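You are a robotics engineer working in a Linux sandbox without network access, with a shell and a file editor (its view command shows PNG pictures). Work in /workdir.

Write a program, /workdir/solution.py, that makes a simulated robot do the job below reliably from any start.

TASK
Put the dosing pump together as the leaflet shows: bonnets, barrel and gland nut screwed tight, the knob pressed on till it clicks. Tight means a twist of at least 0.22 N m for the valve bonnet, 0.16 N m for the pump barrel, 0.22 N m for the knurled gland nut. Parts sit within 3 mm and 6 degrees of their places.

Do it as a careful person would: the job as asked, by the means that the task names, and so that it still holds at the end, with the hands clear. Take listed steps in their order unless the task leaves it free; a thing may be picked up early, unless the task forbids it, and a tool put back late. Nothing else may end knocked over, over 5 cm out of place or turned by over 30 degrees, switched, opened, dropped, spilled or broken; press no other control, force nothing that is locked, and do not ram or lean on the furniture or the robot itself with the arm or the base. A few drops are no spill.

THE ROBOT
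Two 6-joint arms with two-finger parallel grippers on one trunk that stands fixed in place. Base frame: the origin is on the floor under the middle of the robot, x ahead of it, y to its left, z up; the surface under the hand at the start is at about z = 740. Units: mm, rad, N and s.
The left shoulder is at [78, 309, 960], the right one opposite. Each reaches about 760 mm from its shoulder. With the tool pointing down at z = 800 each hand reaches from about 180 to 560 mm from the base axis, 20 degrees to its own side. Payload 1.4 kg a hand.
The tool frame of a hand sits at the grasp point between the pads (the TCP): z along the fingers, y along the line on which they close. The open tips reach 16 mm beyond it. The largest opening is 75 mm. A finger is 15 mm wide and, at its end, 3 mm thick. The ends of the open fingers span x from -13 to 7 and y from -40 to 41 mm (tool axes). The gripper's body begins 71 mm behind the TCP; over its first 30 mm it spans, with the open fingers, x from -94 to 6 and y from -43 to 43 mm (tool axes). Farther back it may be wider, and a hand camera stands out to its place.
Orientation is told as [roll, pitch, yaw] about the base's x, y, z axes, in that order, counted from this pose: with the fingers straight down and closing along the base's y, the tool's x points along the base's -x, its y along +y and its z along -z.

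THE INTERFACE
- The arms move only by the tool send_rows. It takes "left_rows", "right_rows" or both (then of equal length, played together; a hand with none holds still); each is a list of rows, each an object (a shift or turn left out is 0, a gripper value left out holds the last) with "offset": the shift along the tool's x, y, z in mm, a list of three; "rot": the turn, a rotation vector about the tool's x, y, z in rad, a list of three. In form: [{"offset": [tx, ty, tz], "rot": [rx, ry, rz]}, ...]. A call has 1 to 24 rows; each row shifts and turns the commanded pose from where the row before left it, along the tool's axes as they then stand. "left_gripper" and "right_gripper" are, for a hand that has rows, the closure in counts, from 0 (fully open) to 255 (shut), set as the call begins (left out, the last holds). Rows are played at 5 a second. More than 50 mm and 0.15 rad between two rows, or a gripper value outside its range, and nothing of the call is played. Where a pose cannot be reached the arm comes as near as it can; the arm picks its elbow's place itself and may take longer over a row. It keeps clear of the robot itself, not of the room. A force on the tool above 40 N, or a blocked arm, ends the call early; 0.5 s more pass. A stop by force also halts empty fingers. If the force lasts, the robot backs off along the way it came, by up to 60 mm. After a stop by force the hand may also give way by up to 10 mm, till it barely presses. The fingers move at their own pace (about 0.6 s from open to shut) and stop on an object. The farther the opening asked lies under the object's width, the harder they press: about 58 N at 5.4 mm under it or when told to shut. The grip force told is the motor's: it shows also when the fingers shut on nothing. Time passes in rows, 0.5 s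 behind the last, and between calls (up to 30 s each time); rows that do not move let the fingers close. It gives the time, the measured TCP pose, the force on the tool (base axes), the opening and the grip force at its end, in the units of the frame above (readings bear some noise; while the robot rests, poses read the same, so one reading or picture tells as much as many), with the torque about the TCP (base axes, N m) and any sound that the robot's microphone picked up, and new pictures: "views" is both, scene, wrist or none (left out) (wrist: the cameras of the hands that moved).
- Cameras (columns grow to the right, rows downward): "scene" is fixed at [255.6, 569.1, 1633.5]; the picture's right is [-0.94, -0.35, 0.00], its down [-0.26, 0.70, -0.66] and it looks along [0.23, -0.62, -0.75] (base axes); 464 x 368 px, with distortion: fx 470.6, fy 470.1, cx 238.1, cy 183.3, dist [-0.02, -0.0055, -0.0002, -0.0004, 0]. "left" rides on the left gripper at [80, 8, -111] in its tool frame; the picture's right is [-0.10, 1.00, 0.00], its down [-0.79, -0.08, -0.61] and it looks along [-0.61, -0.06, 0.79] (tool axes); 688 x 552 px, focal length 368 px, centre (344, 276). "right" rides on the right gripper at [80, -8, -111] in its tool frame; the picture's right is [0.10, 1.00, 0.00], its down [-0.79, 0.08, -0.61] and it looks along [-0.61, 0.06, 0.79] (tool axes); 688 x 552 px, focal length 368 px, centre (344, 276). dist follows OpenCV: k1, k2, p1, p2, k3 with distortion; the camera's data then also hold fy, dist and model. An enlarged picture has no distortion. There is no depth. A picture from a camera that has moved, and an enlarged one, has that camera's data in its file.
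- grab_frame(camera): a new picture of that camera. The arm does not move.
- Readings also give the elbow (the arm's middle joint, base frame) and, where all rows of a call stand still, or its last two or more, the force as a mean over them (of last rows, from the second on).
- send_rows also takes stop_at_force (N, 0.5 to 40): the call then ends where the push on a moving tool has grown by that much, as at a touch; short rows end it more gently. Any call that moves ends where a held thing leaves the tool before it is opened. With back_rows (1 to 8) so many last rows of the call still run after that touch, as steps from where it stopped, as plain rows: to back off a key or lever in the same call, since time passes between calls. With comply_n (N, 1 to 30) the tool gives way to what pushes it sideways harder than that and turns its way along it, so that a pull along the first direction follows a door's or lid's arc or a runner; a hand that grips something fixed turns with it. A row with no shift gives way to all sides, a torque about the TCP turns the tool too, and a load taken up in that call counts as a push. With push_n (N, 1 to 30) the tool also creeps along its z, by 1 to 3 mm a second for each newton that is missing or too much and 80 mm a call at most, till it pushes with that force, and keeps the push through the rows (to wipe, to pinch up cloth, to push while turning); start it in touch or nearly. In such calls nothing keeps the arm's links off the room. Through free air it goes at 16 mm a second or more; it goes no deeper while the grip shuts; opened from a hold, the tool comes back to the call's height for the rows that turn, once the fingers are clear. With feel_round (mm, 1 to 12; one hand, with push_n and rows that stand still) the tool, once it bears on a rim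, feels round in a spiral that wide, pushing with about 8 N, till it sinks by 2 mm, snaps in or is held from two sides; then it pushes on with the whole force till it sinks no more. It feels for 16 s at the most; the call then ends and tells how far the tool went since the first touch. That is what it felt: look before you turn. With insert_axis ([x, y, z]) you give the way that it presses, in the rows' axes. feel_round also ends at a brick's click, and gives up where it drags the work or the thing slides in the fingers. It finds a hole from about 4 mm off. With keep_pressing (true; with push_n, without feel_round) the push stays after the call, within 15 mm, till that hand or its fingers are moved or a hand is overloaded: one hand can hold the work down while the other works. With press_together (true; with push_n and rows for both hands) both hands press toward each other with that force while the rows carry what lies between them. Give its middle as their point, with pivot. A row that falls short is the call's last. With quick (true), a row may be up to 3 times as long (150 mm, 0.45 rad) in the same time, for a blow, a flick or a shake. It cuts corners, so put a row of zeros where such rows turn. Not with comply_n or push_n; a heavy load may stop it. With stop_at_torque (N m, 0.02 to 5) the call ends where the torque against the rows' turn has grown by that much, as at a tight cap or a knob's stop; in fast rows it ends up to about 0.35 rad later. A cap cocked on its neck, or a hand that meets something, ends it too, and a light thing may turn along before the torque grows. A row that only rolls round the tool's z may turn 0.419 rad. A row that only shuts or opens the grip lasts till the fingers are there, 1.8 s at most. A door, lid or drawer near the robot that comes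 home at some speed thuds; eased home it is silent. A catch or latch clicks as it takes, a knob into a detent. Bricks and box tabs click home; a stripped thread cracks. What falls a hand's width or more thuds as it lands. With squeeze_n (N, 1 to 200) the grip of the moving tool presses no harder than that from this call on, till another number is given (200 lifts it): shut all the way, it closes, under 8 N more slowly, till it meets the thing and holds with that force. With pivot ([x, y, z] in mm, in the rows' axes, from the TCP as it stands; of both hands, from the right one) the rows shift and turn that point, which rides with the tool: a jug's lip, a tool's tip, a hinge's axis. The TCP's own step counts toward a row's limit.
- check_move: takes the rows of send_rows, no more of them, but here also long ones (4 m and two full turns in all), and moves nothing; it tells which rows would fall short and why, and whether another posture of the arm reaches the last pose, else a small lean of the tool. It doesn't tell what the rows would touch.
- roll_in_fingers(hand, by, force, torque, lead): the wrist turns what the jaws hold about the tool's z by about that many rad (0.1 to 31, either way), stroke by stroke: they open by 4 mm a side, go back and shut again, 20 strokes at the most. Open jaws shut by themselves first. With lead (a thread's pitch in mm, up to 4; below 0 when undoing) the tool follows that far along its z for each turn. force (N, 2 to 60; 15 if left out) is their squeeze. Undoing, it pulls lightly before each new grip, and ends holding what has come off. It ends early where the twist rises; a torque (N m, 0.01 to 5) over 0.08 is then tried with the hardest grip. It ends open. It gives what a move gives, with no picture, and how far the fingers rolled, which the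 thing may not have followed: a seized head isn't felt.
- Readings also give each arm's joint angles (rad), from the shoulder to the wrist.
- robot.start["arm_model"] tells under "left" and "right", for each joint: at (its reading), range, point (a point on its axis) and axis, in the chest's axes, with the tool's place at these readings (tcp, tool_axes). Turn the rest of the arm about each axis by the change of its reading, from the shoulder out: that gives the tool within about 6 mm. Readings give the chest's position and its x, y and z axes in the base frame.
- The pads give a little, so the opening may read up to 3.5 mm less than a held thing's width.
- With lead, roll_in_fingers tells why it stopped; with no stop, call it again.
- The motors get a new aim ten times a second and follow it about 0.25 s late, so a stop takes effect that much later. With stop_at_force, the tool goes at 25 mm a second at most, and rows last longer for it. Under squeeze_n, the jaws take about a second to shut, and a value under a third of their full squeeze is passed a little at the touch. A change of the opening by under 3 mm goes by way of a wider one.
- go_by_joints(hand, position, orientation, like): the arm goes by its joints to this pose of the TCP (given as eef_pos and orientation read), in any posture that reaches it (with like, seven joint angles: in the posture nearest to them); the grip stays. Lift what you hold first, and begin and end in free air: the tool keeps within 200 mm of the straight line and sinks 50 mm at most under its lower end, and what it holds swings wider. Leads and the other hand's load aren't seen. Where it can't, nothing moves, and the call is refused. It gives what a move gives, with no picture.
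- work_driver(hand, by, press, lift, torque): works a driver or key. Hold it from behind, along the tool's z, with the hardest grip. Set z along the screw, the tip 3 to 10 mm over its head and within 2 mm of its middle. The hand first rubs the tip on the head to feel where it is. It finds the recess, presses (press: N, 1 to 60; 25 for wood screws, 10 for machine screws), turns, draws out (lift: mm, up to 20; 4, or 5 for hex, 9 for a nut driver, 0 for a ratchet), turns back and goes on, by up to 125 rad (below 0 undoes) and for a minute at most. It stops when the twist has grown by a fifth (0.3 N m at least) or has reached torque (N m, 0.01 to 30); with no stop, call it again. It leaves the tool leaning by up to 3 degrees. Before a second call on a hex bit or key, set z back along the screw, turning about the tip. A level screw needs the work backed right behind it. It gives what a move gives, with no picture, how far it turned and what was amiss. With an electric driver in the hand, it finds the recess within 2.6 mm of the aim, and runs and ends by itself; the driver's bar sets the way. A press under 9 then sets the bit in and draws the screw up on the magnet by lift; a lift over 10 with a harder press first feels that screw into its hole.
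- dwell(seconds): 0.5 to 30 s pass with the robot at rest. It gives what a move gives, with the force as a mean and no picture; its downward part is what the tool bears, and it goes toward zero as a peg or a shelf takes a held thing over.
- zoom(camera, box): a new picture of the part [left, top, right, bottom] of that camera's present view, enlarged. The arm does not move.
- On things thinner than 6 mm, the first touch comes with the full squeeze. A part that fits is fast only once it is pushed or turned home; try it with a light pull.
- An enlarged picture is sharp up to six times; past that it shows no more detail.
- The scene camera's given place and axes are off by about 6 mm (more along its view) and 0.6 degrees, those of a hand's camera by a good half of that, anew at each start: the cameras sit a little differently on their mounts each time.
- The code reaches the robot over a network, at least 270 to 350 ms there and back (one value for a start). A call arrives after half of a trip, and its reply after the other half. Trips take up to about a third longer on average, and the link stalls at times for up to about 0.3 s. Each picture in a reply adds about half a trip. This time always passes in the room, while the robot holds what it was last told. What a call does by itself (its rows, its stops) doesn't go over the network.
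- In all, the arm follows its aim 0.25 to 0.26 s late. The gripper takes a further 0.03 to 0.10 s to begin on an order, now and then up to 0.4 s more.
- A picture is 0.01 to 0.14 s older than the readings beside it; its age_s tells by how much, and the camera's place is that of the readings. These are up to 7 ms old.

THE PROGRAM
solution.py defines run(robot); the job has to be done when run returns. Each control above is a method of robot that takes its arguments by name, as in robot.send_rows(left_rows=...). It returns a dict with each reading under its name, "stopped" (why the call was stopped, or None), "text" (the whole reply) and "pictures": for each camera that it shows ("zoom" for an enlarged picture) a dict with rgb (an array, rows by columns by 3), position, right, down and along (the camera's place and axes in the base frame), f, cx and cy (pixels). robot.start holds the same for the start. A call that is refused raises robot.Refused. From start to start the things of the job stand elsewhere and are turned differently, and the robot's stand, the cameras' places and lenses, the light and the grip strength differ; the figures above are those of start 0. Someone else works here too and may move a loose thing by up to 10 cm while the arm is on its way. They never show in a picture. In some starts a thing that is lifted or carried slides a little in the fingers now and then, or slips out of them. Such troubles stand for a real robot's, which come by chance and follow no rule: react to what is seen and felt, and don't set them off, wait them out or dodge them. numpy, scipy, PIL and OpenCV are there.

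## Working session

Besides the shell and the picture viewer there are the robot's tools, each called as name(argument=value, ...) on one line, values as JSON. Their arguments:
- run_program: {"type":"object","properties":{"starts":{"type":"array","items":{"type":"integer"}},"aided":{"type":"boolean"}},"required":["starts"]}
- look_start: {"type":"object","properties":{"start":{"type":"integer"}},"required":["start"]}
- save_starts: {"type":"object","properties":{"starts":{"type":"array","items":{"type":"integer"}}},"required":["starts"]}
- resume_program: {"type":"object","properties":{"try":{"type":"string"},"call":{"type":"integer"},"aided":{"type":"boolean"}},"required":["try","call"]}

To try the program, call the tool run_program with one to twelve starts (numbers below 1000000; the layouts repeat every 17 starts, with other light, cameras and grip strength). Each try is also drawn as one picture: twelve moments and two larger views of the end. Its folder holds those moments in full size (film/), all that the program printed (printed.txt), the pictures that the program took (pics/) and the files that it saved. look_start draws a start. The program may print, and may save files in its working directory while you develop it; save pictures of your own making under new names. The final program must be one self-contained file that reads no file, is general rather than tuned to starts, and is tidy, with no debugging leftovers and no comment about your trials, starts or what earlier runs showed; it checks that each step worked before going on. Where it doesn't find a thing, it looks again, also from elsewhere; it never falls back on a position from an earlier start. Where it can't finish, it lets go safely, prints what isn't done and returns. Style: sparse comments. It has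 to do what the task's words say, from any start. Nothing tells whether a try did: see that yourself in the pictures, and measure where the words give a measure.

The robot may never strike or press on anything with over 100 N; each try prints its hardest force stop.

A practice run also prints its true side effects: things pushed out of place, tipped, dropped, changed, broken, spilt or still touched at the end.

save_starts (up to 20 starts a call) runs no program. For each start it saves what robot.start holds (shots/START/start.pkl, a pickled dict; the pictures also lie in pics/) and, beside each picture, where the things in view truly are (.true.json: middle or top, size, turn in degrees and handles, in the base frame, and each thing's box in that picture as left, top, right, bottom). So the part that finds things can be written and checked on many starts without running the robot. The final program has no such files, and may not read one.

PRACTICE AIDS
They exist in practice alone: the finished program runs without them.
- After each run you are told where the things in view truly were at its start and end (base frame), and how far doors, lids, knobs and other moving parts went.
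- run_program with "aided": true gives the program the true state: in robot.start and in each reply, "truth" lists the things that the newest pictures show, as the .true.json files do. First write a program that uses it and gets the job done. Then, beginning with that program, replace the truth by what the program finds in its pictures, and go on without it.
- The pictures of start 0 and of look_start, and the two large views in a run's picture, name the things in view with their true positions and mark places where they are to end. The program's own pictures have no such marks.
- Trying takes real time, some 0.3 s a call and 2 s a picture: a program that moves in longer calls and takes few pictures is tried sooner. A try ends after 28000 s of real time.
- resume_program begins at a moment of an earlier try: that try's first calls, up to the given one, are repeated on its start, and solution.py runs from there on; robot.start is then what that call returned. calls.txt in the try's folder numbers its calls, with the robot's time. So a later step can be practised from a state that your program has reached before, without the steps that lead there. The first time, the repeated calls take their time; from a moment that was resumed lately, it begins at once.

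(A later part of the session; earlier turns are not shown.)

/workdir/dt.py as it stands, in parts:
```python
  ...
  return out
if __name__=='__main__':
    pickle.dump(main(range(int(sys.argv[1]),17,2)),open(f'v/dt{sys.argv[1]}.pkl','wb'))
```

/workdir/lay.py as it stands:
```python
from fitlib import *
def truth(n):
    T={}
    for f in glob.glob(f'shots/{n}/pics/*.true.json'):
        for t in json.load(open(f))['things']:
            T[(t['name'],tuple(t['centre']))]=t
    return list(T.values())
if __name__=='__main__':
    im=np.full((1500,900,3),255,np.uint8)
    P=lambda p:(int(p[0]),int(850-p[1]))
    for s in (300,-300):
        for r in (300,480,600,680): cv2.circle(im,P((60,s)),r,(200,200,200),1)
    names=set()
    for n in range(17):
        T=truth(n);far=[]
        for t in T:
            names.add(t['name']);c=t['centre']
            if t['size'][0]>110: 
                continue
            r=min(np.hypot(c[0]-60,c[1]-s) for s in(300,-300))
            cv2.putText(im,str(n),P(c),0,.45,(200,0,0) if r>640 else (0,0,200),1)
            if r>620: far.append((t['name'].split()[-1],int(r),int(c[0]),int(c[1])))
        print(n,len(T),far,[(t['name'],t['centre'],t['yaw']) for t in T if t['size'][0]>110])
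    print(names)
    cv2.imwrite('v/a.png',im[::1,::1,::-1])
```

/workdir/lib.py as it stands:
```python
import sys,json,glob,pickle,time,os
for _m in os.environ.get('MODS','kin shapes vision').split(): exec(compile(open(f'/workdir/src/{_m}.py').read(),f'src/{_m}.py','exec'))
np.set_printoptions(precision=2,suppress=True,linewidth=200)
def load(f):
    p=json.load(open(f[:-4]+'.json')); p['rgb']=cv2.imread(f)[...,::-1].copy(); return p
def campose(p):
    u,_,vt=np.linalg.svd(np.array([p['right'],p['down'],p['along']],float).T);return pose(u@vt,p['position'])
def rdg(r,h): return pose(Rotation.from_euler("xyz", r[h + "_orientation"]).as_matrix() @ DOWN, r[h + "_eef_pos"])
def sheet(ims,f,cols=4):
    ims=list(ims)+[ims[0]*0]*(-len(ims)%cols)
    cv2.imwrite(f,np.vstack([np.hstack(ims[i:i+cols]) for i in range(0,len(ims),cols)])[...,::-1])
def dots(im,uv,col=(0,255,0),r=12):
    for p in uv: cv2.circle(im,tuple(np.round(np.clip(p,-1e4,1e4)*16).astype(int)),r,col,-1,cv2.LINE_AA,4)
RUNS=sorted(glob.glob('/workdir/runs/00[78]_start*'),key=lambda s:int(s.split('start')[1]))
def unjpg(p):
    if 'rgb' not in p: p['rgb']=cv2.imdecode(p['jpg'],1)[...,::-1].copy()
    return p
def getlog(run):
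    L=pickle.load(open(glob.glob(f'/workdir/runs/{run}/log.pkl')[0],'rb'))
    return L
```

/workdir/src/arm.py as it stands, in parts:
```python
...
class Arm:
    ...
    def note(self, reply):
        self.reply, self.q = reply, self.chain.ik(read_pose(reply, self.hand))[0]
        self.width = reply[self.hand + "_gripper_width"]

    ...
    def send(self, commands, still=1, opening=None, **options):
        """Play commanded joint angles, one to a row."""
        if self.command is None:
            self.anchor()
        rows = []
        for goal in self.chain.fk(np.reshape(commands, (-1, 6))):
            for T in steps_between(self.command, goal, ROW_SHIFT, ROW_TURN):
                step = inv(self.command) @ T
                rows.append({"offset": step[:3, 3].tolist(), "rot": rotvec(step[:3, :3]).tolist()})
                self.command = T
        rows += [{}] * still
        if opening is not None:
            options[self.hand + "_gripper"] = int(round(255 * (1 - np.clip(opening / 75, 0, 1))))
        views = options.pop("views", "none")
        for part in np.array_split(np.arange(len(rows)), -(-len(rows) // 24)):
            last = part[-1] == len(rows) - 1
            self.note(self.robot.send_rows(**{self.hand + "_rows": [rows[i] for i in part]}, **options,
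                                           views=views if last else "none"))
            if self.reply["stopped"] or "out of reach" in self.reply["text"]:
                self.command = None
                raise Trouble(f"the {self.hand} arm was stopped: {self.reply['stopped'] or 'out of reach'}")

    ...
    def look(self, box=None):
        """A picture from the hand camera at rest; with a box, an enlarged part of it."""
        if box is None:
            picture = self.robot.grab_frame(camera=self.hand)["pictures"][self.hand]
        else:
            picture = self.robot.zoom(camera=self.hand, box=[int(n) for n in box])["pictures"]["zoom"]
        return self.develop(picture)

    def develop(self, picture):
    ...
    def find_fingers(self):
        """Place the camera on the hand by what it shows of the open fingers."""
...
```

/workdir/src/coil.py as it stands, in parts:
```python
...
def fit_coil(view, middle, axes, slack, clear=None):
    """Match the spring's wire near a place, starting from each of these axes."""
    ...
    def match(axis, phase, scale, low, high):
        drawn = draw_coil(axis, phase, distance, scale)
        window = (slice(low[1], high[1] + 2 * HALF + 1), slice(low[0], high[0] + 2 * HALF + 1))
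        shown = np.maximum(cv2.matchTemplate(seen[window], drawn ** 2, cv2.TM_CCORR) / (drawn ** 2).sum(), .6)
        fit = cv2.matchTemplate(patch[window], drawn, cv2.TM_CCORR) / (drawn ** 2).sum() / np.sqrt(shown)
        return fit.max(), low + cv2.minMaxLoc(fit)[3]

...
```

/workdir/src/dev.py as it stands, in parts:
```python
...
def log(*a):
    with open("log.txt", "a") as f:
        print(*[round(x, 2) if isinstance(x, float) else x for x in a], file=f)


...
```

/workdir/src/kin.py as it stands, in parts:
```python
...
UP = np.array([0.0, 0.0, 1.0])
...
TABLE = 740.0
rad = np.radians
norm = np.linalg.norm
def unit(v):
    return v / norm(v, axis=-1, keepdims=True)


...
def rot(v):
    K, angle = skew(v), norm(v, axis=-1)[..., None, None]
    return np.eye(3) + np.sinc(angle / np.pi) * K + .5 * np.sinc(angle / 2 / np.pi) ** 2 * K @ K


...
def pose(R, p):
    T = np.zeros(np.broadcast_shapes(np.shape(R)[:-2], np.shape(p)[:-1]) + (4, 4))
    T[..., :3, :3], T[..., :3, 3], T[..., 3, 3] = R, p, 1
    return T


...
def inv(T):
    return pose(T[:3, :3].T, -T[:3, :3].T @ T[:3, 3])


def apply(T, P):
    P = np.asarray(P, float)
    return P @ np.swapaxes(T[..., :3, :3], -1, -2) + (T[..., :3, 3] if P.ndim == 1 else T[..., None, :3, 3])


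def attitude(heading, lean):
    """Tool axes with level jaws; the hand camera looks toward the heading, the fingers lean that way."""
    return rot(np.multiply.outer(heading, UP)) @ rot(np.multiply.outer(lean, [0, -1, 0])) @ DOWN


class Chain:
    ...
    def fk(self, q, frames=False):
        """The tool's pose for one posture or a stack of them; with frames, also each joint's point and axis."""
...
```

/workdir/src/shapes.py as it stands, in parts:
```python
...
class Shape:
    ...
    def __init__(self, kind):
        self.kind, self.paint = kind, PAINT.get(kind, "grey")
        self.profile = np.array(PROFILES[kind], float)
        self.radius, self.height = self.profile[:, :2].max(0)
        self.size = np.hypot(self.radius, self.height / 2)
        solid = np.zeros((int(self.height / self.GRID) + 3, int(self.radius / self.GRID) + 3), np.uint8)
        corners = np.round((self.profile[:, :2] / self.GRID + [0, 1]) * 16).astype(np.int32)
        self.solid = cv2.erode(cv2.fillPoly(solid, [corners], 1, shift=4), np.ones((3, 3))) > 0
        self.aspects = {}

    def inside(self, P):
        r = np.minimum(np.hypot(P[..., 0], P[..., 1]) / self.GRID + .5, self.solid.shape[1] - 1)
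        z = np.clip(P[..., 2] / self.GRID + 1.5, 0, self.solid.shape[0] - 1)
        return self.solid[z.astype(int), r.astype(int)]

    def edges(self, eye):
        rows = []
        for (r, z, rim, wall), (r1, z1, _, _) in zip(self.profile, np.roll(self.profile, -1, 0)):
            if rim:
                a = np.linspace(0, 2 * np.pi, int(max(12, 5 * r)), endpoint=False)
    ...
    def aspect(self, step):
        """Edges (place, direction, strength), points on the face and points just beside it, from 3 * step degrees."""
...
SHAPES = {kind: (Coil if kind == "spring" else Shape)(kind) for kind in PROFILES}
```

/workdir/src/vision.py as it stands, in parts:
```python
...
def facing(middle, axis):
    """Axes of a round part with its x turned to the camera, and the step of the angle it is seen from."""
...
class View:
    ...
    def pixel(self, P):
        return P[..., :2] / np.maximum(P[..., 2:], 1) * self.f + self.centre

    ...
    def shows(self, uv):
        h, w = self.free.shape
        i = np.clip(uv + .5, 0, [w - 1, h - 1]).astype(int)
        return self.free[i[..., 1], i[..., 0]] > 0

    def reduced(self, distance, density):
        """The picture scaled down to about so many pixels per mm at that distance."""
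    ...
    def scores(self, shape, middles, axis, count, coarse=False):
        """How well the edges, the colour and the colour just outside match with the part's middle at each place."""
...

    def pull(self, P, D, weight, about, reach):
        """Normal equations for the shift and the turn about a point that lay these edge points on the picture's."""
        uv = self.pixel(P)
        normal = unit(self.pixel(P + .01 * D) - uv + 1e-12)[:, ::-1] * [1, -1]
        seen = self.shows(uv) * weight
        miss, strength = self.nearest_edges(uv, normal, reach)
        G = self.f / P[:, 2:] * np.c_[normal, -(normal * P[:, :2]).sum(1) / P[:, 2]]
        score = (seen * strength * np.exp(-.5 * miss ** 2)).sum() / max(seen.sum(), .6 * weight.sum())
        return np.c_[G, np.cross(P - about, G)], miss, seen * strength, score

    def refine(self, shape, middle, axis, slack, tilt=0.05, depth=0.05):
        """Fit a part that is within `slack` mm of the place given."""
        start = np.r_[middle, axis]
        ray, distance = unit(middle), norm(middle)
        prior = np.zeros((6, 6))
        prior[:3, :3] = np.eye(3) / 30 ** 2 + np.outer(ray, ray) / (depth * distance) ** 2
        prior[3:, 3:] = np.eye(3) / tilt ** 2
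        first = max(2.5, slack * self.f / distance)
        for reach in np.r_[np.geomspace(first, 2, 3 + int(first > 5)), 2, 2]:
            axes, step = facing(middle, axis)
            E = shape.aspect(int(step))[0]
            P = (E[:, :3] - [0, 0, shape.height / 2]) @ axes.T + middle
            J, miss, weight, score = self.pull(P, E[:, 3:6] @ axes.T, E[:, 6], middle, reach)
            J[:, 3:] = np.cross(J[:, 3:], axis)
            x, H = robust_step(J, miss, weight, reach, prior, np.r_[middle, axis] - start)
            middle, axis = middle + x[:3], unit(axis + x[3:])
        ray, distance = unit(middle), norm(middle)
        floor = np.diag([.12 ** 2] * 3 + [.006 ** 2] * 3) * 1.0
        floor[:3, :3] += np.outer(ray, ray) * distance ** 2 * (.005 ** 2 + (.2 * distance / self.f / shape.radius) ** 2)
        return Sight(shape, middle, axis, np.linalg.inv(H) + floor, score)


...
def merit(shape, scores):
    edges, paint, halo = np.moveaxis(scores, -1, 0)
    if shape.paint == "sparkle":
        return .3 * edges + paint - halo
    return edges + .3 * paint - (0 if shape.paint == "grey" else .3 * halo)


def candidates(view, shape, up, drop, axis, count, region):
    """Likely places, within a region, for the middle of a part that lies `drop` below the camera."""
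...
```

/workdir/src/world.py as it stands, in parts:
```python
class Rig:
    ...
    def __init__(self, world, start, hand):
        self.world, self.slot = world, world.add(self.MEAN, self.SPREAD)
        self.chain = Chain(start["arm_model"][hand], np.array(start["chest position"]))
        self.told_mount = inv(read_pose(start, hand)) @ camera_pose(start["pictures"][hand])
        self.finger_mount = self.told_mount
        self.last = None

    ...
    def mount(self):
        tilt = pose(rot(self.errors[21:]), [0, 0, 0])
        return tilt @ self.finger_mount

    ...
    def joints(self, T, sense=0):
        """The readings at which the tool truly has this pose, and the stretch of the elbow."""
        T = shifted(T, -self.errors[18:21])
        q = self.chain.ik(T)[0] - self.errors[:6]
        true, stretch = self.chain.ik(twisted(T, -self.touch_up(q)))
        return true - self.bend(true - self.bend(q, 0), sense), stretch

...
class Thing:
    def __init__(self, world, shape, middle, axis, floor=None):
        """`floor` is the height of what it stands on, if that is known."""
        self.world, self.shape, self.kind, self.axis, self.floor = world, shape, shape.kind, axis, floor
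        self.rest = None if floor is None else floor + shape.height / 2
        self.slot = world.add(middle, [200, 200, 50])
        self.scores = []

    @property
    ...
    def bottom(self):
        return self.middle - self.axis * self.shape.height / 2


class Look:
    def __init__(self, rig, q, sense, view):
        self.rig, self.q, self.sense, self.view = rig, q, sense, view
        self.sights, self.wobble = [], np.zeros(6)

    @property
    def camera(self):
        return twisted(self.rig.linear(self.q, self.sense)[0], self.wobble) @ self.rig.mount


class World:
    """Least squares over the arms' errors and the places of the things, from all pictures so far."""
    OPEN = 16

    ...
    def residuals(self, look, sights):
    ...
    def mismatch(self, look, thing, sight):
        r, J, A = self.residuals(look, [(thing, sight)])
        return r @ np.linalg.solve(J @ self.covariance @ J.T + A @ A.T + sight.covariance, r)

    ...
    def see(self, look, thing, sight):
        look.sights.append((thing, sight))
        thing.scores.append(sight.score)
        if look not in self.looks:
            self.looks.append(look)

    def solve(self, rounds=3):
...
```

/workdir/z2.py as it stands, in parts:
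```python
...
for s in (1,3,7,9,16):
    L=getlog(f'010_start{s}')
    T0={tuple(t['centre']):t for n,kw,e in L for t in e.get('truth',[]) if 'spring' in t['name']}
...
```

View /workdir/v/a.png

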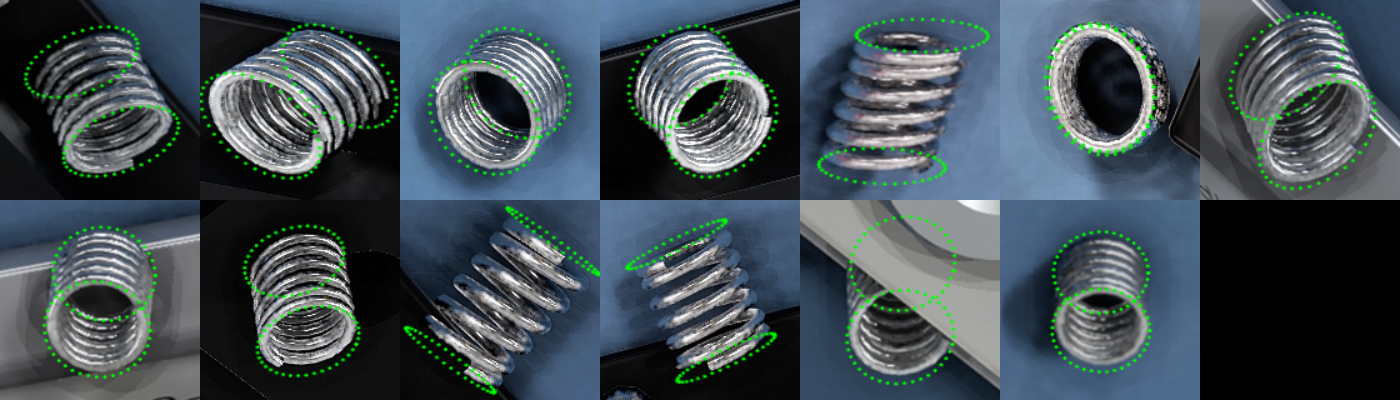

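```bash
cd /workdir; python - <<'E'
import re
s=open('src/shapes.py').read()
s=s.replace('''        self.aspects = {}

    def inside(self, P):''','''        self.aspects = {}
        padded = np.uint8(np.pad(solid, ((200, 200), (0, 200))) == 0)
        self.gaps = (cv2.distanceTransform(padded, cv2.DIST_L2, 5) - cv2.distanceTransform(1 - padded, cv2.DIST_L2, 5)) * self.GRID

    def distance(self, r, z):
        cell = np.stack([z / self.GRID + 201, r / self.GRID])
        last = np.reshape(self.gaps.shape, (2,) + (1,) * r.ndim) - 1
        near = np.clip(cell, 0, last)
        return self.gaps[tuple((near + .5).astype(int))] + np.hypot(*(cell - near)) * self.GRID

    def inside(self, P):''')
open('src/shapes.py','w').write(s)
s=open('src/vision.py').read()
s=s.replace('''    def refine(self, shape, middle, axis, slack, tilt=0.05, depth=0.05):
        """Fit a part that is within `slack` mm of the place given."""''','''    def refine(self, shape, middle, axis, slack, tilt=0.05, depth=0.05, clear=None):
        """Fit a part within `slack` mm of the place given; `clear` tells which points about its middle aren't hidden."""''')
s=s.replace('''        first = max(2.5, slack * self.f / distance)
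''','''        first, step = max(2.5, slack * self.f / distance), None
''')
s=s.replace('''            axes, step = facing(middle, axis)
            E = shape.aspect(int(step))[0]
            P = (E[:, :3] - [0, 0, shape.height / 2]) @ axes.T + middle
            J, miss, weight, score = self.pull(P, E[:, 3:6] @ axes.T, E[:, 6], middle, reach)
''','''            before, (axes, step) = step, facing(middle, axis)
            E = shape.aspect(int(step))[0]
            P = (E[:, :3] - [0, 0, shape.height / 2]) @ axes.T
            if step != before:
                seen = True if clear is None else clear(P)
            J, miss, weight, score = self.pull(P + middle, E[:, 3:6] @ axes.T, E[:, 6], middle, reach, seen)
''')
s=s.replace('''    def pull(self, P, D, weight, about, reach):''','''    def pull(self, P, D, weight, about, reach, clear=True):''')
s=s.replace('''        seen = self.shows(uv) * weight
''','''        seen = self.shows(uv) * weight * clear
''')
s=s.replace("max(seen.sum(), .6 * weight.sum())","max(seen.sum(), .35 * weight.sum())")
open('src/vision.py','w').write(s)
s=open('src/world.py').read()
s=s.replace('''        self.scores = []
''','''        self.size = shape.size
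''')
s=s.replace('''        return self.middle - self.axis * self.shape.height / 2
''','''        return self.middle - self.axis * self.shape.height / 2

    def distance(self, P):
        d = P - self.bottom
        z = d @ self.axis
        return self.shape.distance(np.sqrt(np.maximum((d * d).sum(-1) - z * z, 0)), z)


class Box:
    def __init__(self, T, half):
        self.T, self.half, self.middle, self.size = T, np.array(half, float), T[:3, 3], norm(half)

    def distance(self, P):
        d = np.abs((P - self.middle) @ self.T[:3, :3]) - self.half
        return norm(np.maximum(d, 0), axis=-1) + np.minimum(d.max(-1), 0)
''')
s=s.replace('''        thing.scores.append(sight.score)
''','')
open('src/world.py','w').write(s)
E
cat > src/scene.py <<'E'


COUNT = {"nut": 1, "barrel": 1, "bush": 1, "ring": 1, "knob": 1, "piston": 1, "boss": 1, "bonnet": 2, "seat": 2,
         "poppet": 2, "port": 2, "spring": 2}
DECK, SPACING = 776.0, 78.0


def in_workspace(P):
    return (P[..., 0] > 100) & (P[..., 0] < 900) & (np.abs(P[..., 1]) < 900)


def quality(view, sight):
    edges, paint, halo = view.scores(sight.shape, sight.middle[None], sight.axis, 200)[0]
    return sight.score + .3 * edges + .3 * paint - (0 if sight.shape.paint == "grey" else .3 * halo)


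class Scene(World):
    def __init__(self):
        super().__init__()
        self.things, self.boxes = [], []

    def of(self, kind):
        return [thing for thing in self.things if thing.kind == kind]

    def forget(self, thing):
        self.things.remove(thing)

    def unhidden(self, look, thing):
        """A test of which points about the thing's middle, in the camera's axes, have nothing before them."""
        C, middle = look.camera, thing.middle
        way, tests = unit(C[:3, 3] - middle), []
        for solid in self.things + self.boxes:
            along = (solid.middle - middle) @ way
            if solid is not thing and norm(solid.middle - middle - max(along, 0) * way) < solid.size + thing.size:
                reach = solid.size + thing.size
                tests.append((solid, np.arange(max(1, along - reach), along + reach, 1 + solid.size / 40)[:, None]))

        def clear(P):
            P = (P @ C[:3, :3].T + middle)[..., None, :]
            rays = unit(C[:3, 3] - P)
            return np.all([solid.distance(P + steps * rays).min(-1, initial=1) > .2 for solid, steps in tests], 0)
        return clear

    def locate(self, look, thing, slack):
        """Look for a thing round the place where the picture should show it."""
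        C, shape = look.camera, thing.shape
        middle, axis, clear = apply(inv(C), thing.middle), thing.axis @ C[:3, :3], self.unhidden(look, thing)
        if middle[2] < 40 or not look.view.shows(look.view.pixel(middle + shape.radius * ROSE)).any():
            return None
        if thing.kind == "spring":
            if look.view.f / middle[2] < 2:
                return None
            return fit_coil(look.view, middle, axis, slack, lambda P: clear(P - middle))
        if slack > 2:
            coarse = look.view.reduced(middle[2], 1)
            grid = np.linspace(-slack, slack, int(min(slack, 25)) * 2 + 1)
            places = middle + np.stack(np.meshgrid(grid, grid, 0), -1).reshape(-1, 3)
            middle = places[merit(shape, coarse.scores(shape, places, axis, 90)).argmax()]
        sight = look.view.reduced(middle[2], 2).refine(shape, middle, axis, 2, clear=clear)
        return look.view.reduced(middle[2], 5).refine(shape, sight.middle, axis, .4, clear=clear)

    def discover(self, look, shape, floor, count):
        C = look.camera
        up, drop = C[2, :3], C[2, 3] - floor - shape.height / 2
        view = look.view.reduced(drop, 1.2)
        for _, middle in candidates(view, shape, up, drop, up, count, lambda P: in_workspace(apply(C, P))):
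            sight = view.refine(shape, middle, up, 3)
            yield quality(view, sight), sight

    def take_in(self, look):
        """Match all that a wide picture shows with the things known so far; the rest is new."""
        found = [f for kind in COUNT if kind != "spring" for f in
                 self.discover(look, SHAPES[kind], DECK if kind in ("port", "boss") else TABLE, COUNT[kind] + 2)]
        sights = []
        for key, sight in sorted(found, key=lambda f: -f[0]):
            if key > .85 and all(norm(np.cross(unit(sight.middle), s.middle)) > .8 * s.shape.radius for s in sights):
                sights.append(sight)
        for sight in sorted(sights, key=lambda s: list(COUNT).index(s.shape.kind)):
            kind = sight.shape.kind
            gaps = [self.mismatch(look, thing, sight) for thing in self.of(kind)]
            if gaps and min(gaps) < 40:
                thing = self.of(kind)[np.argmin(gaps)]
            else:
                thing = self.thing(sight.shape, apply(look.camera, sight.middle), UP, DECK if kind in ("port", "boss") else TABLE)
                self.things.append(thing)
            self.see(look, thing, sight)
            self.solve(2)


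ROSE = np.array([[0, 0, 0], [1, 0, 0], [0, 1, 0], [-1, 0, 0], [0, -1, 0]])
E
cat > sv.py <<'E'
import os; os.environ['MODS']='kin shapes vision coil world scene arm'
from lib import *
NAME={'valve seat':'seat','poppet':'poppet','valve spring':'spring','seal ring':'ring','piston':'piston','guide bush':'bush','valve bonnet':'bonnet','pump barrel':'barrel','knurled gland nut':'nut','rod knob':'knob'}
class Fake:
    def __init__(s,L):
        s.start=L[0][2]
        for p in s.start['pictures'].values(): unjpg(p)
def truths(L):
    T={}
    for n,kw,e in L:
        for t in e.get('truth',[]):
            if t['name'] in NAME: T[tuple(t['centre'])]=NAME[t['name']]
    return T
def replay(run,verbose=False):
    L=getlog(run); rb=Fake(L); sc=Scene(); arms={h:Arm(rb,sc,h) for h in('left','right')}; looks=[]
    for i,(n,kw,e) in enumerate(L):
        for h,a in arms.items():
            if n=='send_rows' and h+'_rows' in kw:
                q0=a.q; a.note(e); a.sense=np.sign(a.q-q0)
                if h in e['pictures']:
                    if a.rig.finger_mount is a.rig.told_mount:
                        rb.zoom=lambda **k:{'pictures':{'zoom':unjpg(L[i+1][2]['pictures']['zoom'])}}
                        a.find_fingers()
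                    lk=a.develop(unjpg(e['pictures'][h])); looks.append(lk); sc.take_in(lk)
    return L,sc,arms,looks
if __name__=='__main__':
  for s in sys.argv[1:]:
    t=time.time(); L,sc,arms,looks=replay(f'010_start{s}'); T=truths(L); print('start',s,'%.0fs'%(time.time()-t))
    for th in sc.things:
        d=min([th.middle-np.array(c) for c,k in T.items() if k==th.kind] or [th.middle],key=norm)
        keys=[quality(lk.view,sg) for lk in looks for t_,sg in lk.sights if t_ is th]
        print(' %-7s'%th.kind,np.round(d,1),np.array(keys))
E
export OMP_NUM_THREADS=1; python sv.py 1 > v/o1.txt & python sv.py 16 > v/o2.txt; wait; cat v/o1.txt v/o2.txt
```

```text
start 1 35s
 nut     [-8.1 -7.8  0.4] [1.08 1.13 1.16 1.15]
 barrel  [-8.3 -6.8  0.2] [1.07 1.07 1.1 ]
 bush    [-6.9 -8.1 -0.7] [1.2  1.24 1.29 1.12]
 bush    [-87.1 163.2  -0.5] [1.]
 piston  [-4.8 -7.3 -0.2] [1.16 1.14 1.16]
 boss    [480.9  43.8 787.7] [1.03 1.15 1.06]
 bonnet  [-3.1 -7.2 -0.4] [1.1  1.13 1.12 1.13]
 bonnet  [-4.1 -4.3 -0.3] [1.08 1.1  1.13]
 seat    [-4.8 -4.9 -0.3] [1.3  1.23 1.22]
 seat    [ 176.9 -118.1    0.5] [1.05]
 port    [480.1 -34.8 786.7] [1.04 1.1  1.07]
 port    [ 712.3 -106.6  784. ] [1.03]
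 ring    [-5.8 -5.7 -0.5] [1.14 1.23]
 knob    [-7.3 -5.4 -0. ] [1.22]
 seat    [ 177.2 -117.8    0.5] [1.04]
 port    [481.6 122.4 786.7] [0.96 1.05]
 poppet  [-2.8 -4.2 -0.1] [1.23 1.17]
 nut     [354.4 171.7   0.5] [0.9]
 nut     [369.  281.3   0.5] [0.88]
 boss    [845.8  25.8 786.7] [0.9]
 bonnet  [163.6 -41.9  -0.3] [0.86]
 poppet  [-4.  -8.  -0.4] [1.19 1.16 1.14]
 port    [708.6  48.5 784. ] [0.89]
 seat    [ 177.1 -119.2    0.5] [1.06]
 port    [ 712.6 -101.1  784. ] [0.99]
start 16 37s
 barrel  [0.6 8.4 0.4] [1.08 1.08 1.04]
 seat    [ 339.6 -439.5    0.6] [0.95 1.  ]
 knob    [-1.9 11.  -1.2] [1.11 1.1  1.17 1.04]
 bush    [-7.2 11.6 -1. ] [1.17 1.17]
 ring    [-8.7  6.7 -0. ] [1.05 1.14]
 boss    [478.9 110.4 787. ] [0.94 0.94]
 seat    [-11.6   9.6   0.4] [1.16 1.18]
 seat    [-9.8  7.   0.4] [1.13 1.13]
 poppet  [-9.  11.5 -0.2] [1.15 1.03 1.12 1.04]
 poppet  [-9.  12.4 -0. ] [1.11 1.05 1.08 1.08]
 port    [480.8  31.  785.2] [1.05 1.  ]
 port    [730.5 -59.9 784. ] [1.]
 nut     [-7.   4.5  0.5] [1.14]
 port    [478.8 193.  784. ] [0.97]
 bonnet  [-9.1 13.1 -0.1] [1.01 1.  ]
 bonnet  [-11.4  15.3  -0.3] [1.01]
 seat    [ 330.2 -431.8    0.5] [0.92]
 nut     [-34.7  25.1   0.5] [1.01]
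 nut     [121.9 175.    0.5] [0.9]
 bush    [-54.8  31.   -0.5] [1.13]
 ring    [-39.3  24.1  -0. ] [1.15]
 knob    [-52.5  53.6  -0. ] [1.02]
 boss    [440.6 128.1 786.8] [0.87]
 seat    [-39.3  21.6   0.5] [1.14]
 seat    [-42.5  20.6   0.5] [1.07]
 poppet  [-55.   25.1  -0. ] [1.04]
```

```bash
cd /workdir; cat > z3.py <<'E'
from sv import *
L,sc,arms,looks=replay('010_start16')
T=truths(L)
for lk in looks:
    print([(t.kind,sc.things.index(t)) for t,s in lk.sights], np.degrees(lk.wobble[3:]))
for a in arms.values(): e=a.rig.errors; print(np.degrees(e[:18]),e[18:21],np.degrees(e[21:]))
sheet([cv2.resize(np.uint8(lk.view.rgb),(300,240),interpolation=cv2.INTER_AREA) for lk in looks],'v/a.png',5)
E
export OMP_NUM_THREADS=1; python z3.py
```

```text
[('barrel', 0), ('seat', 1)] [-0.01  0.05 -0.05]
[] [0. 0. 0.]
[('knob', 2), ('seat', 1)] [0.02 0.02 0.03]
[('bush', 3), ('ring', 4), ('knob', 2), ('boss', 5), ('seat', 6), ('seat', 7), ('poppet', 8), ('poppet', 9), ('port', 10), ('port', 11)] [ 0.16  0.02 -0.04]
[('nut', 12), ('barrel', 0), ('ring', 4), ('knob', 2), ('boss', 5), ('seat', 7), ('poppet', 8), ('port', 13)] [-0.09 -0.06  0.12]
[('bonnet', 14), ('seat', 6), ('poppet', 8), ('poppet', 9)] [-0.16 -0.03  0.  ]
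[] [0. 0. 0.]
[('bonnet', 15), ('bonnet', 14), ('poppet', 9)] [-0.   -0.02 -0.01]
[('barrel', 0), ('bush', 3), ('knob', 2), ('seat', 16), ('poppet', 9), ('port', 10)] [ 0.13 -0.21  0.07]
[('nut', 17), ('nut', 18), ('bush', 19), ('ring', 20), ('knob', 21), ('boss', 22), ('seat', 23), ('seat', 24), ('poppet', 25), ('poppet', 8)] [-0.05 -0.04  0.03]
[-1.04 -2.12 -2.51  6.99  1.72  2.78  0.    4.46  2.72  6.76  8.96 -0.    0.05  0.05 -0.01 -0.02 -0.08  0.03] [  7.35   1.45 -13.41] [-0.04 -1.04 -0.01]
[ 1.47 -0.57 -0.96 -1.77  0.62 -1.2   0.    1.24  2.4   5.78  8.95 -0.   -0.07 -0.02  0.   -0.01 -0.02 -0.11] [-6.92 -1.75 -1.44] [-0.14 -0.28 -0.  ]
```

View /workdir/v/a.png

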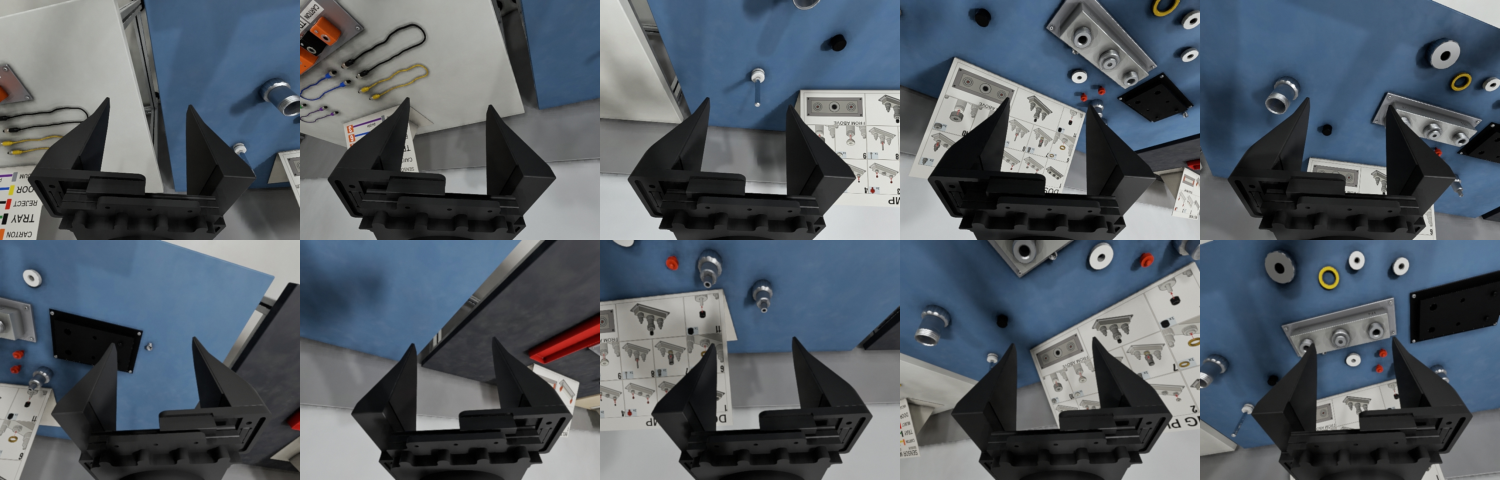

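```bash
cd /workdir; cat > z4.py <<'E'
from sv import *
import lay
L=getlog('010_start16'); rb=Fake(L); sc=Scene(); arms={h:Arm(rb,sc,h) for h in('left','right')}
X,Y=np.meshgrid(np.arange(100,860,4.),np.arange(-760,860,4.),indexing='ij'); P=np.stack([X,Y,X*0+750],-1)
def viewpoint(arm, target, pitch, distance, heading):
    d = np.array([np.cos(heading) * np.sin(pitch), np.sin(heading) * np.sin(pitch), -np.cos(pitch)])
    R = attitude(heading, pitch - rad(18))
    return pose(R, target - d * distance - R @ arm.rig.mount[:3, 3])
cov=np.zeros(X.shape)
V=eval(sys.argv[1])
for a in arms.values():
    v=a.develop(rb.start['pictures'][a.hand]).view
    for (r,az,z,lean,psi) in V:
        az=rad(az)*a.side
        T=pose(attitude(az+rad(psi)*a.side,rad(lean)),np.r_[a.chain.base+r*np.array([np.cos(az),np.sin(az)]),z])
        q,st=a.rig.joints(T)
        if a.side>0: print(np.degrees(q),'%.2f'%st,T[:3,3])
        Q=apply(inv(T@a.rig.mount),P); uv=v.pixel(Q); ok=v.shows(uv)
        for d in ([20,0],[-20,0],[0,20],[0,-20]): ok&=v.shows(uv+d)
        cov+=ok*(norm(Q,axis=-1)<560)
im=cv2.applyColorMap(np.uint8(np.minimum(cov,4)*63),cv2.COLORMAP_VIRIDIS); im=cv2.resize(im,None,fx=2,fy=2,interpolation=0)
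for n in range(17):
    for f in glob.glob(f'shots/{n}/**/*.true.json',recursive=True):
        t=json.load(open(f)); t=t['things'] if isinstance(t,dict) else t
        for o in t:
            c=o.get('centre')
            if c and o['name'] in NAME: cv2.circle(im,(int((c[1]+760)/2),int((c[0]-100)/2)),2,(0,0,255),-1)
cv2.imwrite('v/a.png',im); print(np.degrees(a.chain.range))
E
export OMP_NUM_THREADS=1; python z4.py "[(320,45,960,0,-10),(320,0,960,0,0),(330,-40,960,0,10),(470,40,980,24,0),(470,8,980,24,0),(470,-24,980,24,0)]"
```

```text
[-43.79  19.88  84.47  74.53  90.    -8.8 ] 0.81 [286.17 526.37 960.  ]
[ 0.   20.02 84.29 74.57 90.   -0.  ] 0.81 [379.9 300.1 960. ]
[38.83 22.18 81.28 75.41 90.    8.82] 0.83 [312.69  87.98 960.  ]
[-40.    32.26  62.11  59.87  90.    -0.  ] 0.91 [419.94 602.21 980.  ]
[-8.   32.26 62.11 59.87 90.   -0.  ] 0.91 [525.33 365.51 980.  ]
[24.   32.26 62.11 59.87 90.   -0.  ] 0.91 [489.27 108.93 980.  ]
[[-148.  173.]
 [ -88.  118.]
 [   2.  175.]
 [ -88.   88.]
 [   2.  178.]
 [-118.  118.]]
```

View /workdir/v/a.png

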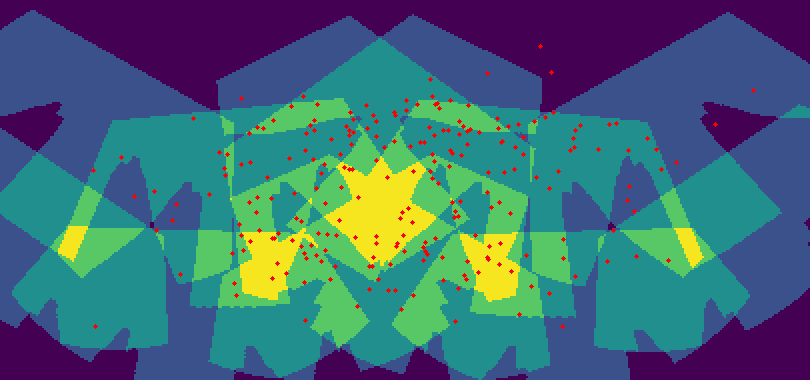

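```bash
cd /workdir; cat lay.py | head -20; cat > z5.py <<'E'
from lib import *
from lay import truth
for n in range(17):
    T=truth(n); T=list(T.values()) if isinstance(T,dict) else T
    lf=[t for t in T if 'leaflet' in t['name']]
    if not lf: print(n,'none');continue
    t=lf[0]; a=rad(t['yaw']); R=rot(a*UP)
    loc=np.array([(np.array(o['centre'])-t['centre'])@R for o in T if 'leaflet' not in o['name']])
    near=loc[np.abs(loc[:,0])<t['size'][0]/2+30]
    print(n,t['centre'],t['size'],t['yaw'],t.get('tilt'),'nearest part in front %.0f'%(-near[:,1].max()-t['size'][1]/2) if len(near) else '')
E
python z5.py
```

```text
from fitlib import *
def truth(n):
    T={}
    for f in glob.glob(f'shots/{n}/pics/*.true.json'):
        for t in json.load(open(f))['things']:
            T[(t['name'],tuple(t['centre']))]=t
    return list(T.values())
if __name__=='__main__':
    im=np.full((1500,900,3),255,np.uint8)
    P=lambda p:(int(p[0]),int(850-p[1]))
    for s in (300,-300):
        for r in (300,480,600,680): cv2.circle(im,P((60,s)),r,(200,200,200),1)
    names=set()
    for n in range(17):
        T=truth(n);far=[]
        for t in T:
            names.add(t['name']);c=t['centre']
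            if t['size'][0]>110: 
                continue
            r=min(np.hypot(c[0]-60,c[1]-s) for s in(300,-300))
0 none
1 none
2 none
3 [701.0, 251.0, 873.0] [420.0, 193.0, 265.0] -49.0 0 nearest part in front 63
4 none
5 none
6 [691.0, 249.0, 873.0] [420.0, 193.0, 265.0] -43.0 0 nearest part in front 70
7 none
8 none
9 none
10 none
11 none
12 none
13 none
14 none
15 none
16 none
```

```bash
cd /workdir; cat > z5.py <<'E'
from lib import *
import lay
for n,run in enumerate(RUNS):
    L=pickle.load(open(run+'/log.pkl','rb'))
    T={}
    for it in L:
        e=it[2] if isinstance(it,tuple) else it
        for t in e.get('truth',[]) or []: T[(t['name'],tuple(t['centre']))]=t
    T=list(T.values())
    lf=[t for t in T if 'leaflet' in t['name']]
    if n==0: print({t['name'] for t in T})
    if not lf: print(n,'none');continue
    t=lf[0]; a=rad(t['yaw']); R=rot(a*UP)
    loc=np.array([(np.array(o['centre'])-t['centre'])@R for o in T if o['size'][0]<110])
    near=loc[np.abs(loc[:,0])<t['size'][0]/2+30]
    print(n,t['centre'],t['yaw'],'nearest part in front %.0f'%(-near[:,1].max()-t['size'][1]/2) if len(near) else '')
E
python z5.py
```

```text
Traceback (most recent call last):
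  File "/workdir/z5.py", line 8, in <module>
    for t in e.get('truth',[]) or []: T[(t['name'],tuple(t['centre']))]=t
             ^^^^^
AttributeError: 'NoneType' object has no attribute 'get'
```

```bash
cd /workdir; python - <<'E'
s=open('src/scene.py').read()
a=s.index('    def take_in(self, look):')
s=s[:a]+'''    def match(self, look, sights):
        """The largest set of pairs of a known thing and a sight that one error of the camera explains."""
        pairs = [(thing, sight) for sight in sights for thing in self.of(sight.shape.kind)]
        if not pairs:
            return []
        r, J, A = self.residuals(look, pairs)
        S = J @ self.covariance @ J.T + A @ A.T + 2 * block_diag(*[sight.covariance for _, sight in pairs])

        def cost(chosen):
            i = (6 * np.array(chosen)[:, None] + np.arange(6)).ravel()
            return r[i] @ np.linalg.solve(S[np.ix_(i, i)], r[i])

        best, most = [], 0
        for first in range(len(pairs)):
            chosen = [first]
            while True:
                free = [k for k, (thing, sight) in enumerate(pairs)
                        if all(thing is not pairs[j][0] and sight is not pairs[j][1] for j in chosen)]
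                least, k = min([(cost(chosen + [k]), k) for k in free], default=(np.inf, 0))
                if least > cost(chosen) + 25:
                    break
                chosen.append(k)
            value = 30 * len(chosen) - cost(chosen) + .3 * cost([first])
            if value > most:
                best, most = chosen, value
        return [pairs[k] for k in best]

    def sights_in(self, look, kinds):
        found = [f for kind in kinds for f in self.discover(look, SHAPES[kind], floor_of(kind), COUNT[kind] + 2)]
        sights = []
        for key, sight in sorted(found, key=lambda f: -f[0] - .15 * (f[1].shape.kind == "piston")):
            if key > .85 and all(norm(np.cross(unit(sight.middle), s.middle)) > .8 * s.shape.radius for s in sights):
                sights.append(sight._replace(score=key))
        return sights

    def take_in(self, look, sights):
        """Match what a wide picture shows with the things known so far; the rest is new."""
        pairs = self.match(look, sights)
        for sight in sights:
            if all(sight is not other for _, other in pairs):
                self.things.append(self.thing(sight.shape, apply(look.camera, sight.middle), UP, floor_of(sight.shape.kind)))
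                pairs.append((self.things[-1], sight))
        for thing, sight in pairs:
            self.see(look, thing, sight)
            thing.evidence += sight.score - .8
        self.solve()

    def make_sense(self, looks):
        """Find the things twice: the first round also corrects the cameras' places, the second relies on them."""
        kinds = [kind for kind in COUNT if kind != "spring"]
        for _ in range(2):
            todo = [(look, self.sights_in(look, kinds)) for look in looks]
            self.restart()
            while todo:
                k = np.argmax([100 * len(self.match(look, sights)) + len(sights) for look, sights in todo])
                self.take_in(*todo.pop(k))

    def restart(self):
        for look in self.looks:
            look.sights = []
        self.things, self.looks = [], []
        self.solve(1)


def floor_of(kind):
    return DECK if kind in ("port", "boss") else TABLE


ROSE = np.array([[0, 0, 0], [1, 0, 0], [0, 1, 0], [-1, 0, 0], [0, -1, 0]])
'''
open('src/scene.py','w').write(s)
s=open('src/world.py').read()
s=s.replace("        self.size = shape.size\n","        self.size, self.evidence = shape.size, 0\n")
open('src/world.py','w').write(s)
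s=open('sv.py').read()
s=s.replace("looks.append(lk); sc.take_in(lk)\n","looks.append(lk)\n    sc.make_sense(looks)\n")
s=s.replace("keys=[quality(lk.view,sg) for","keys=[sg.score for")
s+='''    print('wobble',np.array([np.degrees(norm(lk.wobble[3:])) for lk in looks]))
    for a in arms.values(): e=a.rig.errors; print(np.degrees(e[:12]),e[18:21],np.degrees(e[21:]))
'''
open('sv.py','w').write(s)
E
export OMP_NUM_THREADS=1; python sv.py 3 > v/o1.txt & python sv.py 16 > v/o2.txt; wait; cat v/o1.txt v/o2.txt
```

```text
start 3 33s
 piston  [-0.7  0.5 -0.4] [1.11 1.1  1.16 1.14]
 bush    [-2.  -0.  -1.1] [1.22 1.24 1.2  1.26 1.3  1.28]
 seat    [-2.7 -0.5  0.4] [1.17 1.19 1.26]
 knob    [-1.2 -2.5 -0.3] [1.17 1.27]
 seat    [-2.2 -1.3  0.4] [1.17 1.15 1.25]
 ring    [-2.3 -0.5  0.1] [1.18 1.12 1.14 1.25]
 poppet  [ 0.  -2.3 -0.6] [1.12 1.2  1.22]
 poppet  [-2.2 -2.7 -0.1] [1.11 1.19]
 bonnet  [-1.5 -0.8 -0.2] [1.09 1.07 1.03 1.18 1.16]
 bonnet  [-0.1 -2.7 -0. ] [1.04 1.12 1.08]
 nut     [-0.6  0.5  0.5] [1.11 1.02]
 seat    [ 244.2 -161.5    2.5] [0.97 0.96 0.98 1.04 1.07 1.12]
 seat    [  4.6 -62.1   0.5] [0.98]
 port    [505.  -30.8 784.3] [0.98 0.93]
 port    [393.1  77.2 784. ] [1.15]
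 barrel  [-0.3  0.2  0.3] [1.13 1.08 1.04]
 ring    [192.5 311.4  -0. ] [1.03]
 port    [392.2  80.4 784. ] [1.02]
 boss    [447.8  23.3 787.6] [1.02 1.17]
 barrel  [-123.8  212.6    0. ] [0.86]
 port    [504.6 -33.1 784. ] [1.13]
 nut     [  20.8 -564.9    0.5] [1.03]
 nut     [   3.3 -595.5    0.5] [0.94]
 nut     [168.1 817.6   0.5] [0.98]
 boss    [619.1 225.2 786.8] [0.86]
 bonnet  [109.8 260.2  -0.3] [0.86]
 piston  [-4.1 -2.6  0.5] [0.93]
 nut     [ 193.1 -478.4    0.5] [0.88]
 nut     [ 158.3 -513.7    0.5] [0.88]
wobble [0.11 0.04 0.14 0.11 0.14 0.08 0.   0.14 0.09 0.14]
[-0.36  0.52 -0.79  1.54 -0.95  2.41  0.    0.08  2.27  5.89  9.02 -0.  ] [2.02 0.46 0.24] [-0.14 -0.32 -0.01]
[ 0.24 -0.84  0.02 -1.3  -0.33 -3.84  0.    0.7   2.93  5.29  9.03  0.  ] [-2.07 -0.67 -0.1 ] [ 0.1  -0.52 -0.05]
start 16 28s
 ring    [-9.4 12.3  0.3] [1.05 1.14 1.16]
 piston  [-347.2  464.9    0.5] [1.]
 bush    [-11.1  14.8  -0.8] [1.17 1.14]
 seat    [-10.8  12.5   0.6] [1.16 1.18 1.08]
 poppet  [-11.7  13.9  -0.2] [1.15 1.05]
 poppet  [-12.6  14.8  -0.2] [1.11 1.05]
 knob    [-7.2 17.6 -1.3] [1.11 1.1  1.17 1.02]
 nut     [-8.1 11.7  0.7] [1.15 1.01]
 barrel  [-4.8 17.1 -0. ] [1.08 1.08 0.98]
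 boss    [475.9 114.1 787.9] [0.97 0.94 0.98]
 port    [477.2 191.6 784. ] [0.93]
 seat    [-9.6 12.   0.4] [1.13 1.14]
 port    [477.9  37.8 784. ] [1.05]
 port    [723.6 -55.3 784. ] [1.01]
 port    [477.  195.8 784. ] [0.97]
 poppet  [-7.7 10.3  0. ] [1.12]
 poppet  [-7. 10. -0.] [1.06]
 bonnet  [-4.6  9.3 -0.2] [1.01]
 seat    [ 331.5 -432.1    0.6] [0.97 0.99]
 bush    [14.8  8.3 -0.5] [1.18]
 poppet  [15.9 10.2 -0.1] [1.08 1.08]
 piston  [ 6.9 17.4  0.5] [0.89]
 barrel  [14.8  3.5  0. ] [1.04]
 knob    [14.5  6.  -0. ] [1.04]
 port    [499.8  26.2 784.1] [1.01]
 seat    [ 354.3 -450.9    0.5] [0.9]
 bonnet  [22.5 21.  -0.2] [1.01]
 bonnet  [17.6 13.4 -0.2] [0.98]
wobble [0.06 0.   0.04 0.09 0.11 0.19 0.   0.13 0.09 0.35]
[-1.98 -3.49 -2.66  3.93  3.09  0.87  0.    8.16  5.37 12.99  9.02  0.  ] [  8.68 -11.95   1.15] [ 0.89 -0.5  -0.02]
[ 1.12 -1.16 -1.05 -1.13  0.78 -0.97  0.    1.86  2.51  6.66  9.05 -0.  ] [-8.74 11.54 -7.43] [-0.08 -0.47 -0.02]
```

```bash
cd /workdir; cat > z3.py <<'E'
from sv import *
Scene.make_sense=lambda s,l:None
L,sc,arms,looks=replay('010_start16')
T=truths(L)
for lk in looks:
    ss=sc.sights_in(lk,[k for k in COUNT if k not in('spring','port','boss')]); C=lk.camera
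    print(lk.rig is arms['left'].rig,np.degrees(lk.q), norm(lk.rig.chain.fk(lk.q)[:3,3]))
    for s in ss:
        p=apply(C,s.middle); d=min([p-np.array(c) for c,k in T.items() if k==s.shape.kind],key=norm)
        print('   ',s.shape.kind,np.round(d),np.round(np.degrees(C[:3,:3]@s.axis)[:2],1),'%.2f'%s.score,end=';')
    print()
for a in arms.values(): print(a.rig.mount[:3,3],a.rig.told_mount[:3,3])
E
export OMP_NUM_THREADS=1; python z3.py
```

```text
False [-30.1   28.76  71.76  79.55  90.88 -12.99] 1141.110579996099
    barrel [-4. 12. -2.] [ 3.1 -1.9] 1.08;    seat [ 304. -457.   11.] [ 0.4 -4.6] 0.95;
False [-35.21  56.13  13.78  90.68  90.32   0.73] 1248.8531162632457

False [-1.16 53.16 25.98 85.07 89.62  1.02] 1162.2260633026056
    knob [ -9.   9. -15.] [ 3.6 -0.7] 1.10;    seat [ 300. -452.   16.] [ 1.7 -3. ] 0.99;
False [30.92 53.79 21.75 86.5  90.05  0.25] 1103.2096116550547
    bush [-16. -13. -14.] [ 3.9 -0.1] 1.17;    seat [-12.  -5.  -8.] [2.9 0.1] 1.16;    poppet [ -7.  -1. -29.] [ 1.5 -0.2] 1.14;    seat [-13.  -7.  -3.] [2.2 1.8] 1.13;    poppet [ -8.  -5. -28.] [ 0.3 -1.2] 1.13;    knob [-13. -11. -21.] [4.3 1.5] 1.10;    ring [-14.  -9.  -1.] [2.9 1.5] 1.06;    bonnet [-153. -223.  -11.] [2.3 1.2] 0.85;
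False [24.86 29.78 72.69 79.14 89.8  15.08] 1036.715778772502
    knob [ -6. -13. -29.] [3.5 0.9] 1.17;    nut [-12. -10.   5.] [ 3.6 -0.5] 1.15;    seat [-8. -8. -3.] [2.9 1.1] 1.14;    ring [-10.  -7.  -5.] [3.5 0.7] 1.14;    barrel [-16. -10.  -9.] [3.8 0.6] 1.08;    poppet [-10. -18. -14.] [ 1.5 -0.2] 1.00;
True [-30.3   28.37  71.66  79.99  90.03 -13.1 ] 1142.6937714495793
    seat [-2. 12. -0.] [-2.6  0. ] 1.18;    poppet [-2. -1.  5.] [-5.8  1.5] 1.12;    poppet [ 3. -9.  2.] [-5.   1.7] 1.05;    bonnet [ 1. -4.  7.] [-3.2 -0.3] 1.01;
True [-35.24  54.3   21.82  76.13  90.11   0.71] 1267.731801609148

True [-1.08 51.43 28.78 72.66 90.17  1.77] 1193.5108628477776
    poppet [ 7. -4.  8.] [-3.   2.3] 1.08;    bonnet [18. -6.  7.] [-1.7  0.6] 1.01;    bonnet [12. -4.  6.] [-2.3  0.7] 1.00;
True [30.86 55.28 25.64 74.05 90.19  0.83] 1100.7542341631731
    bush [  8. -25.   7.] [-1.6  1.6] 1.17;    poppet [ 16. -27.  -0.] [-2.8  1.6] 1.07;    piston [ -2. -47.   4.] [-0.6  3.3] 0.91;    knob [  0. -31.   8.] [-0.2  2.6] 1.04;    barrel [ -7. -32.   6.] [-0.4 -1.5] 0.95;    seat [ 297. -443.   45.] [-1.3  4. ] 0.93;    nut [174. -45. -11.] [-0.6  5.6] 0.89;
True [24.76 30.75 69.87 80.51 89.88 14.6 ] 1043.674525393476
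    ring [-30.  -5. -17.] [-1.8  3.6] 1.16;    seat [-27.  -4. -13.] [-1.9 -3.1] 1.15;    bush [-36. -11. -19.] [2.2 0.7] 1.14;    seat [-24.  -4. -22.] [ 1.1 -1.8] 1.08;    poppet [-24. -14. -34.] [0.2 0. ] 1.05;    poppet [-27. -12. -28.] [0.5 0.5] 1.04;    knob [-37. -13. -21.] [2.  0.6] 1.03;    nut [-32.   2.  -2.] [ 0.7 -0.4] 1.01;    barrel [-43.  -2.  -6.] [ 2.6 -1.2] 0.89;
[  84.89    6.61 -118.28] [  78.49    6.31 -107.89]
[  83.68   -7.35 -115.63] [  80.42   -7.81 -111.76]
```

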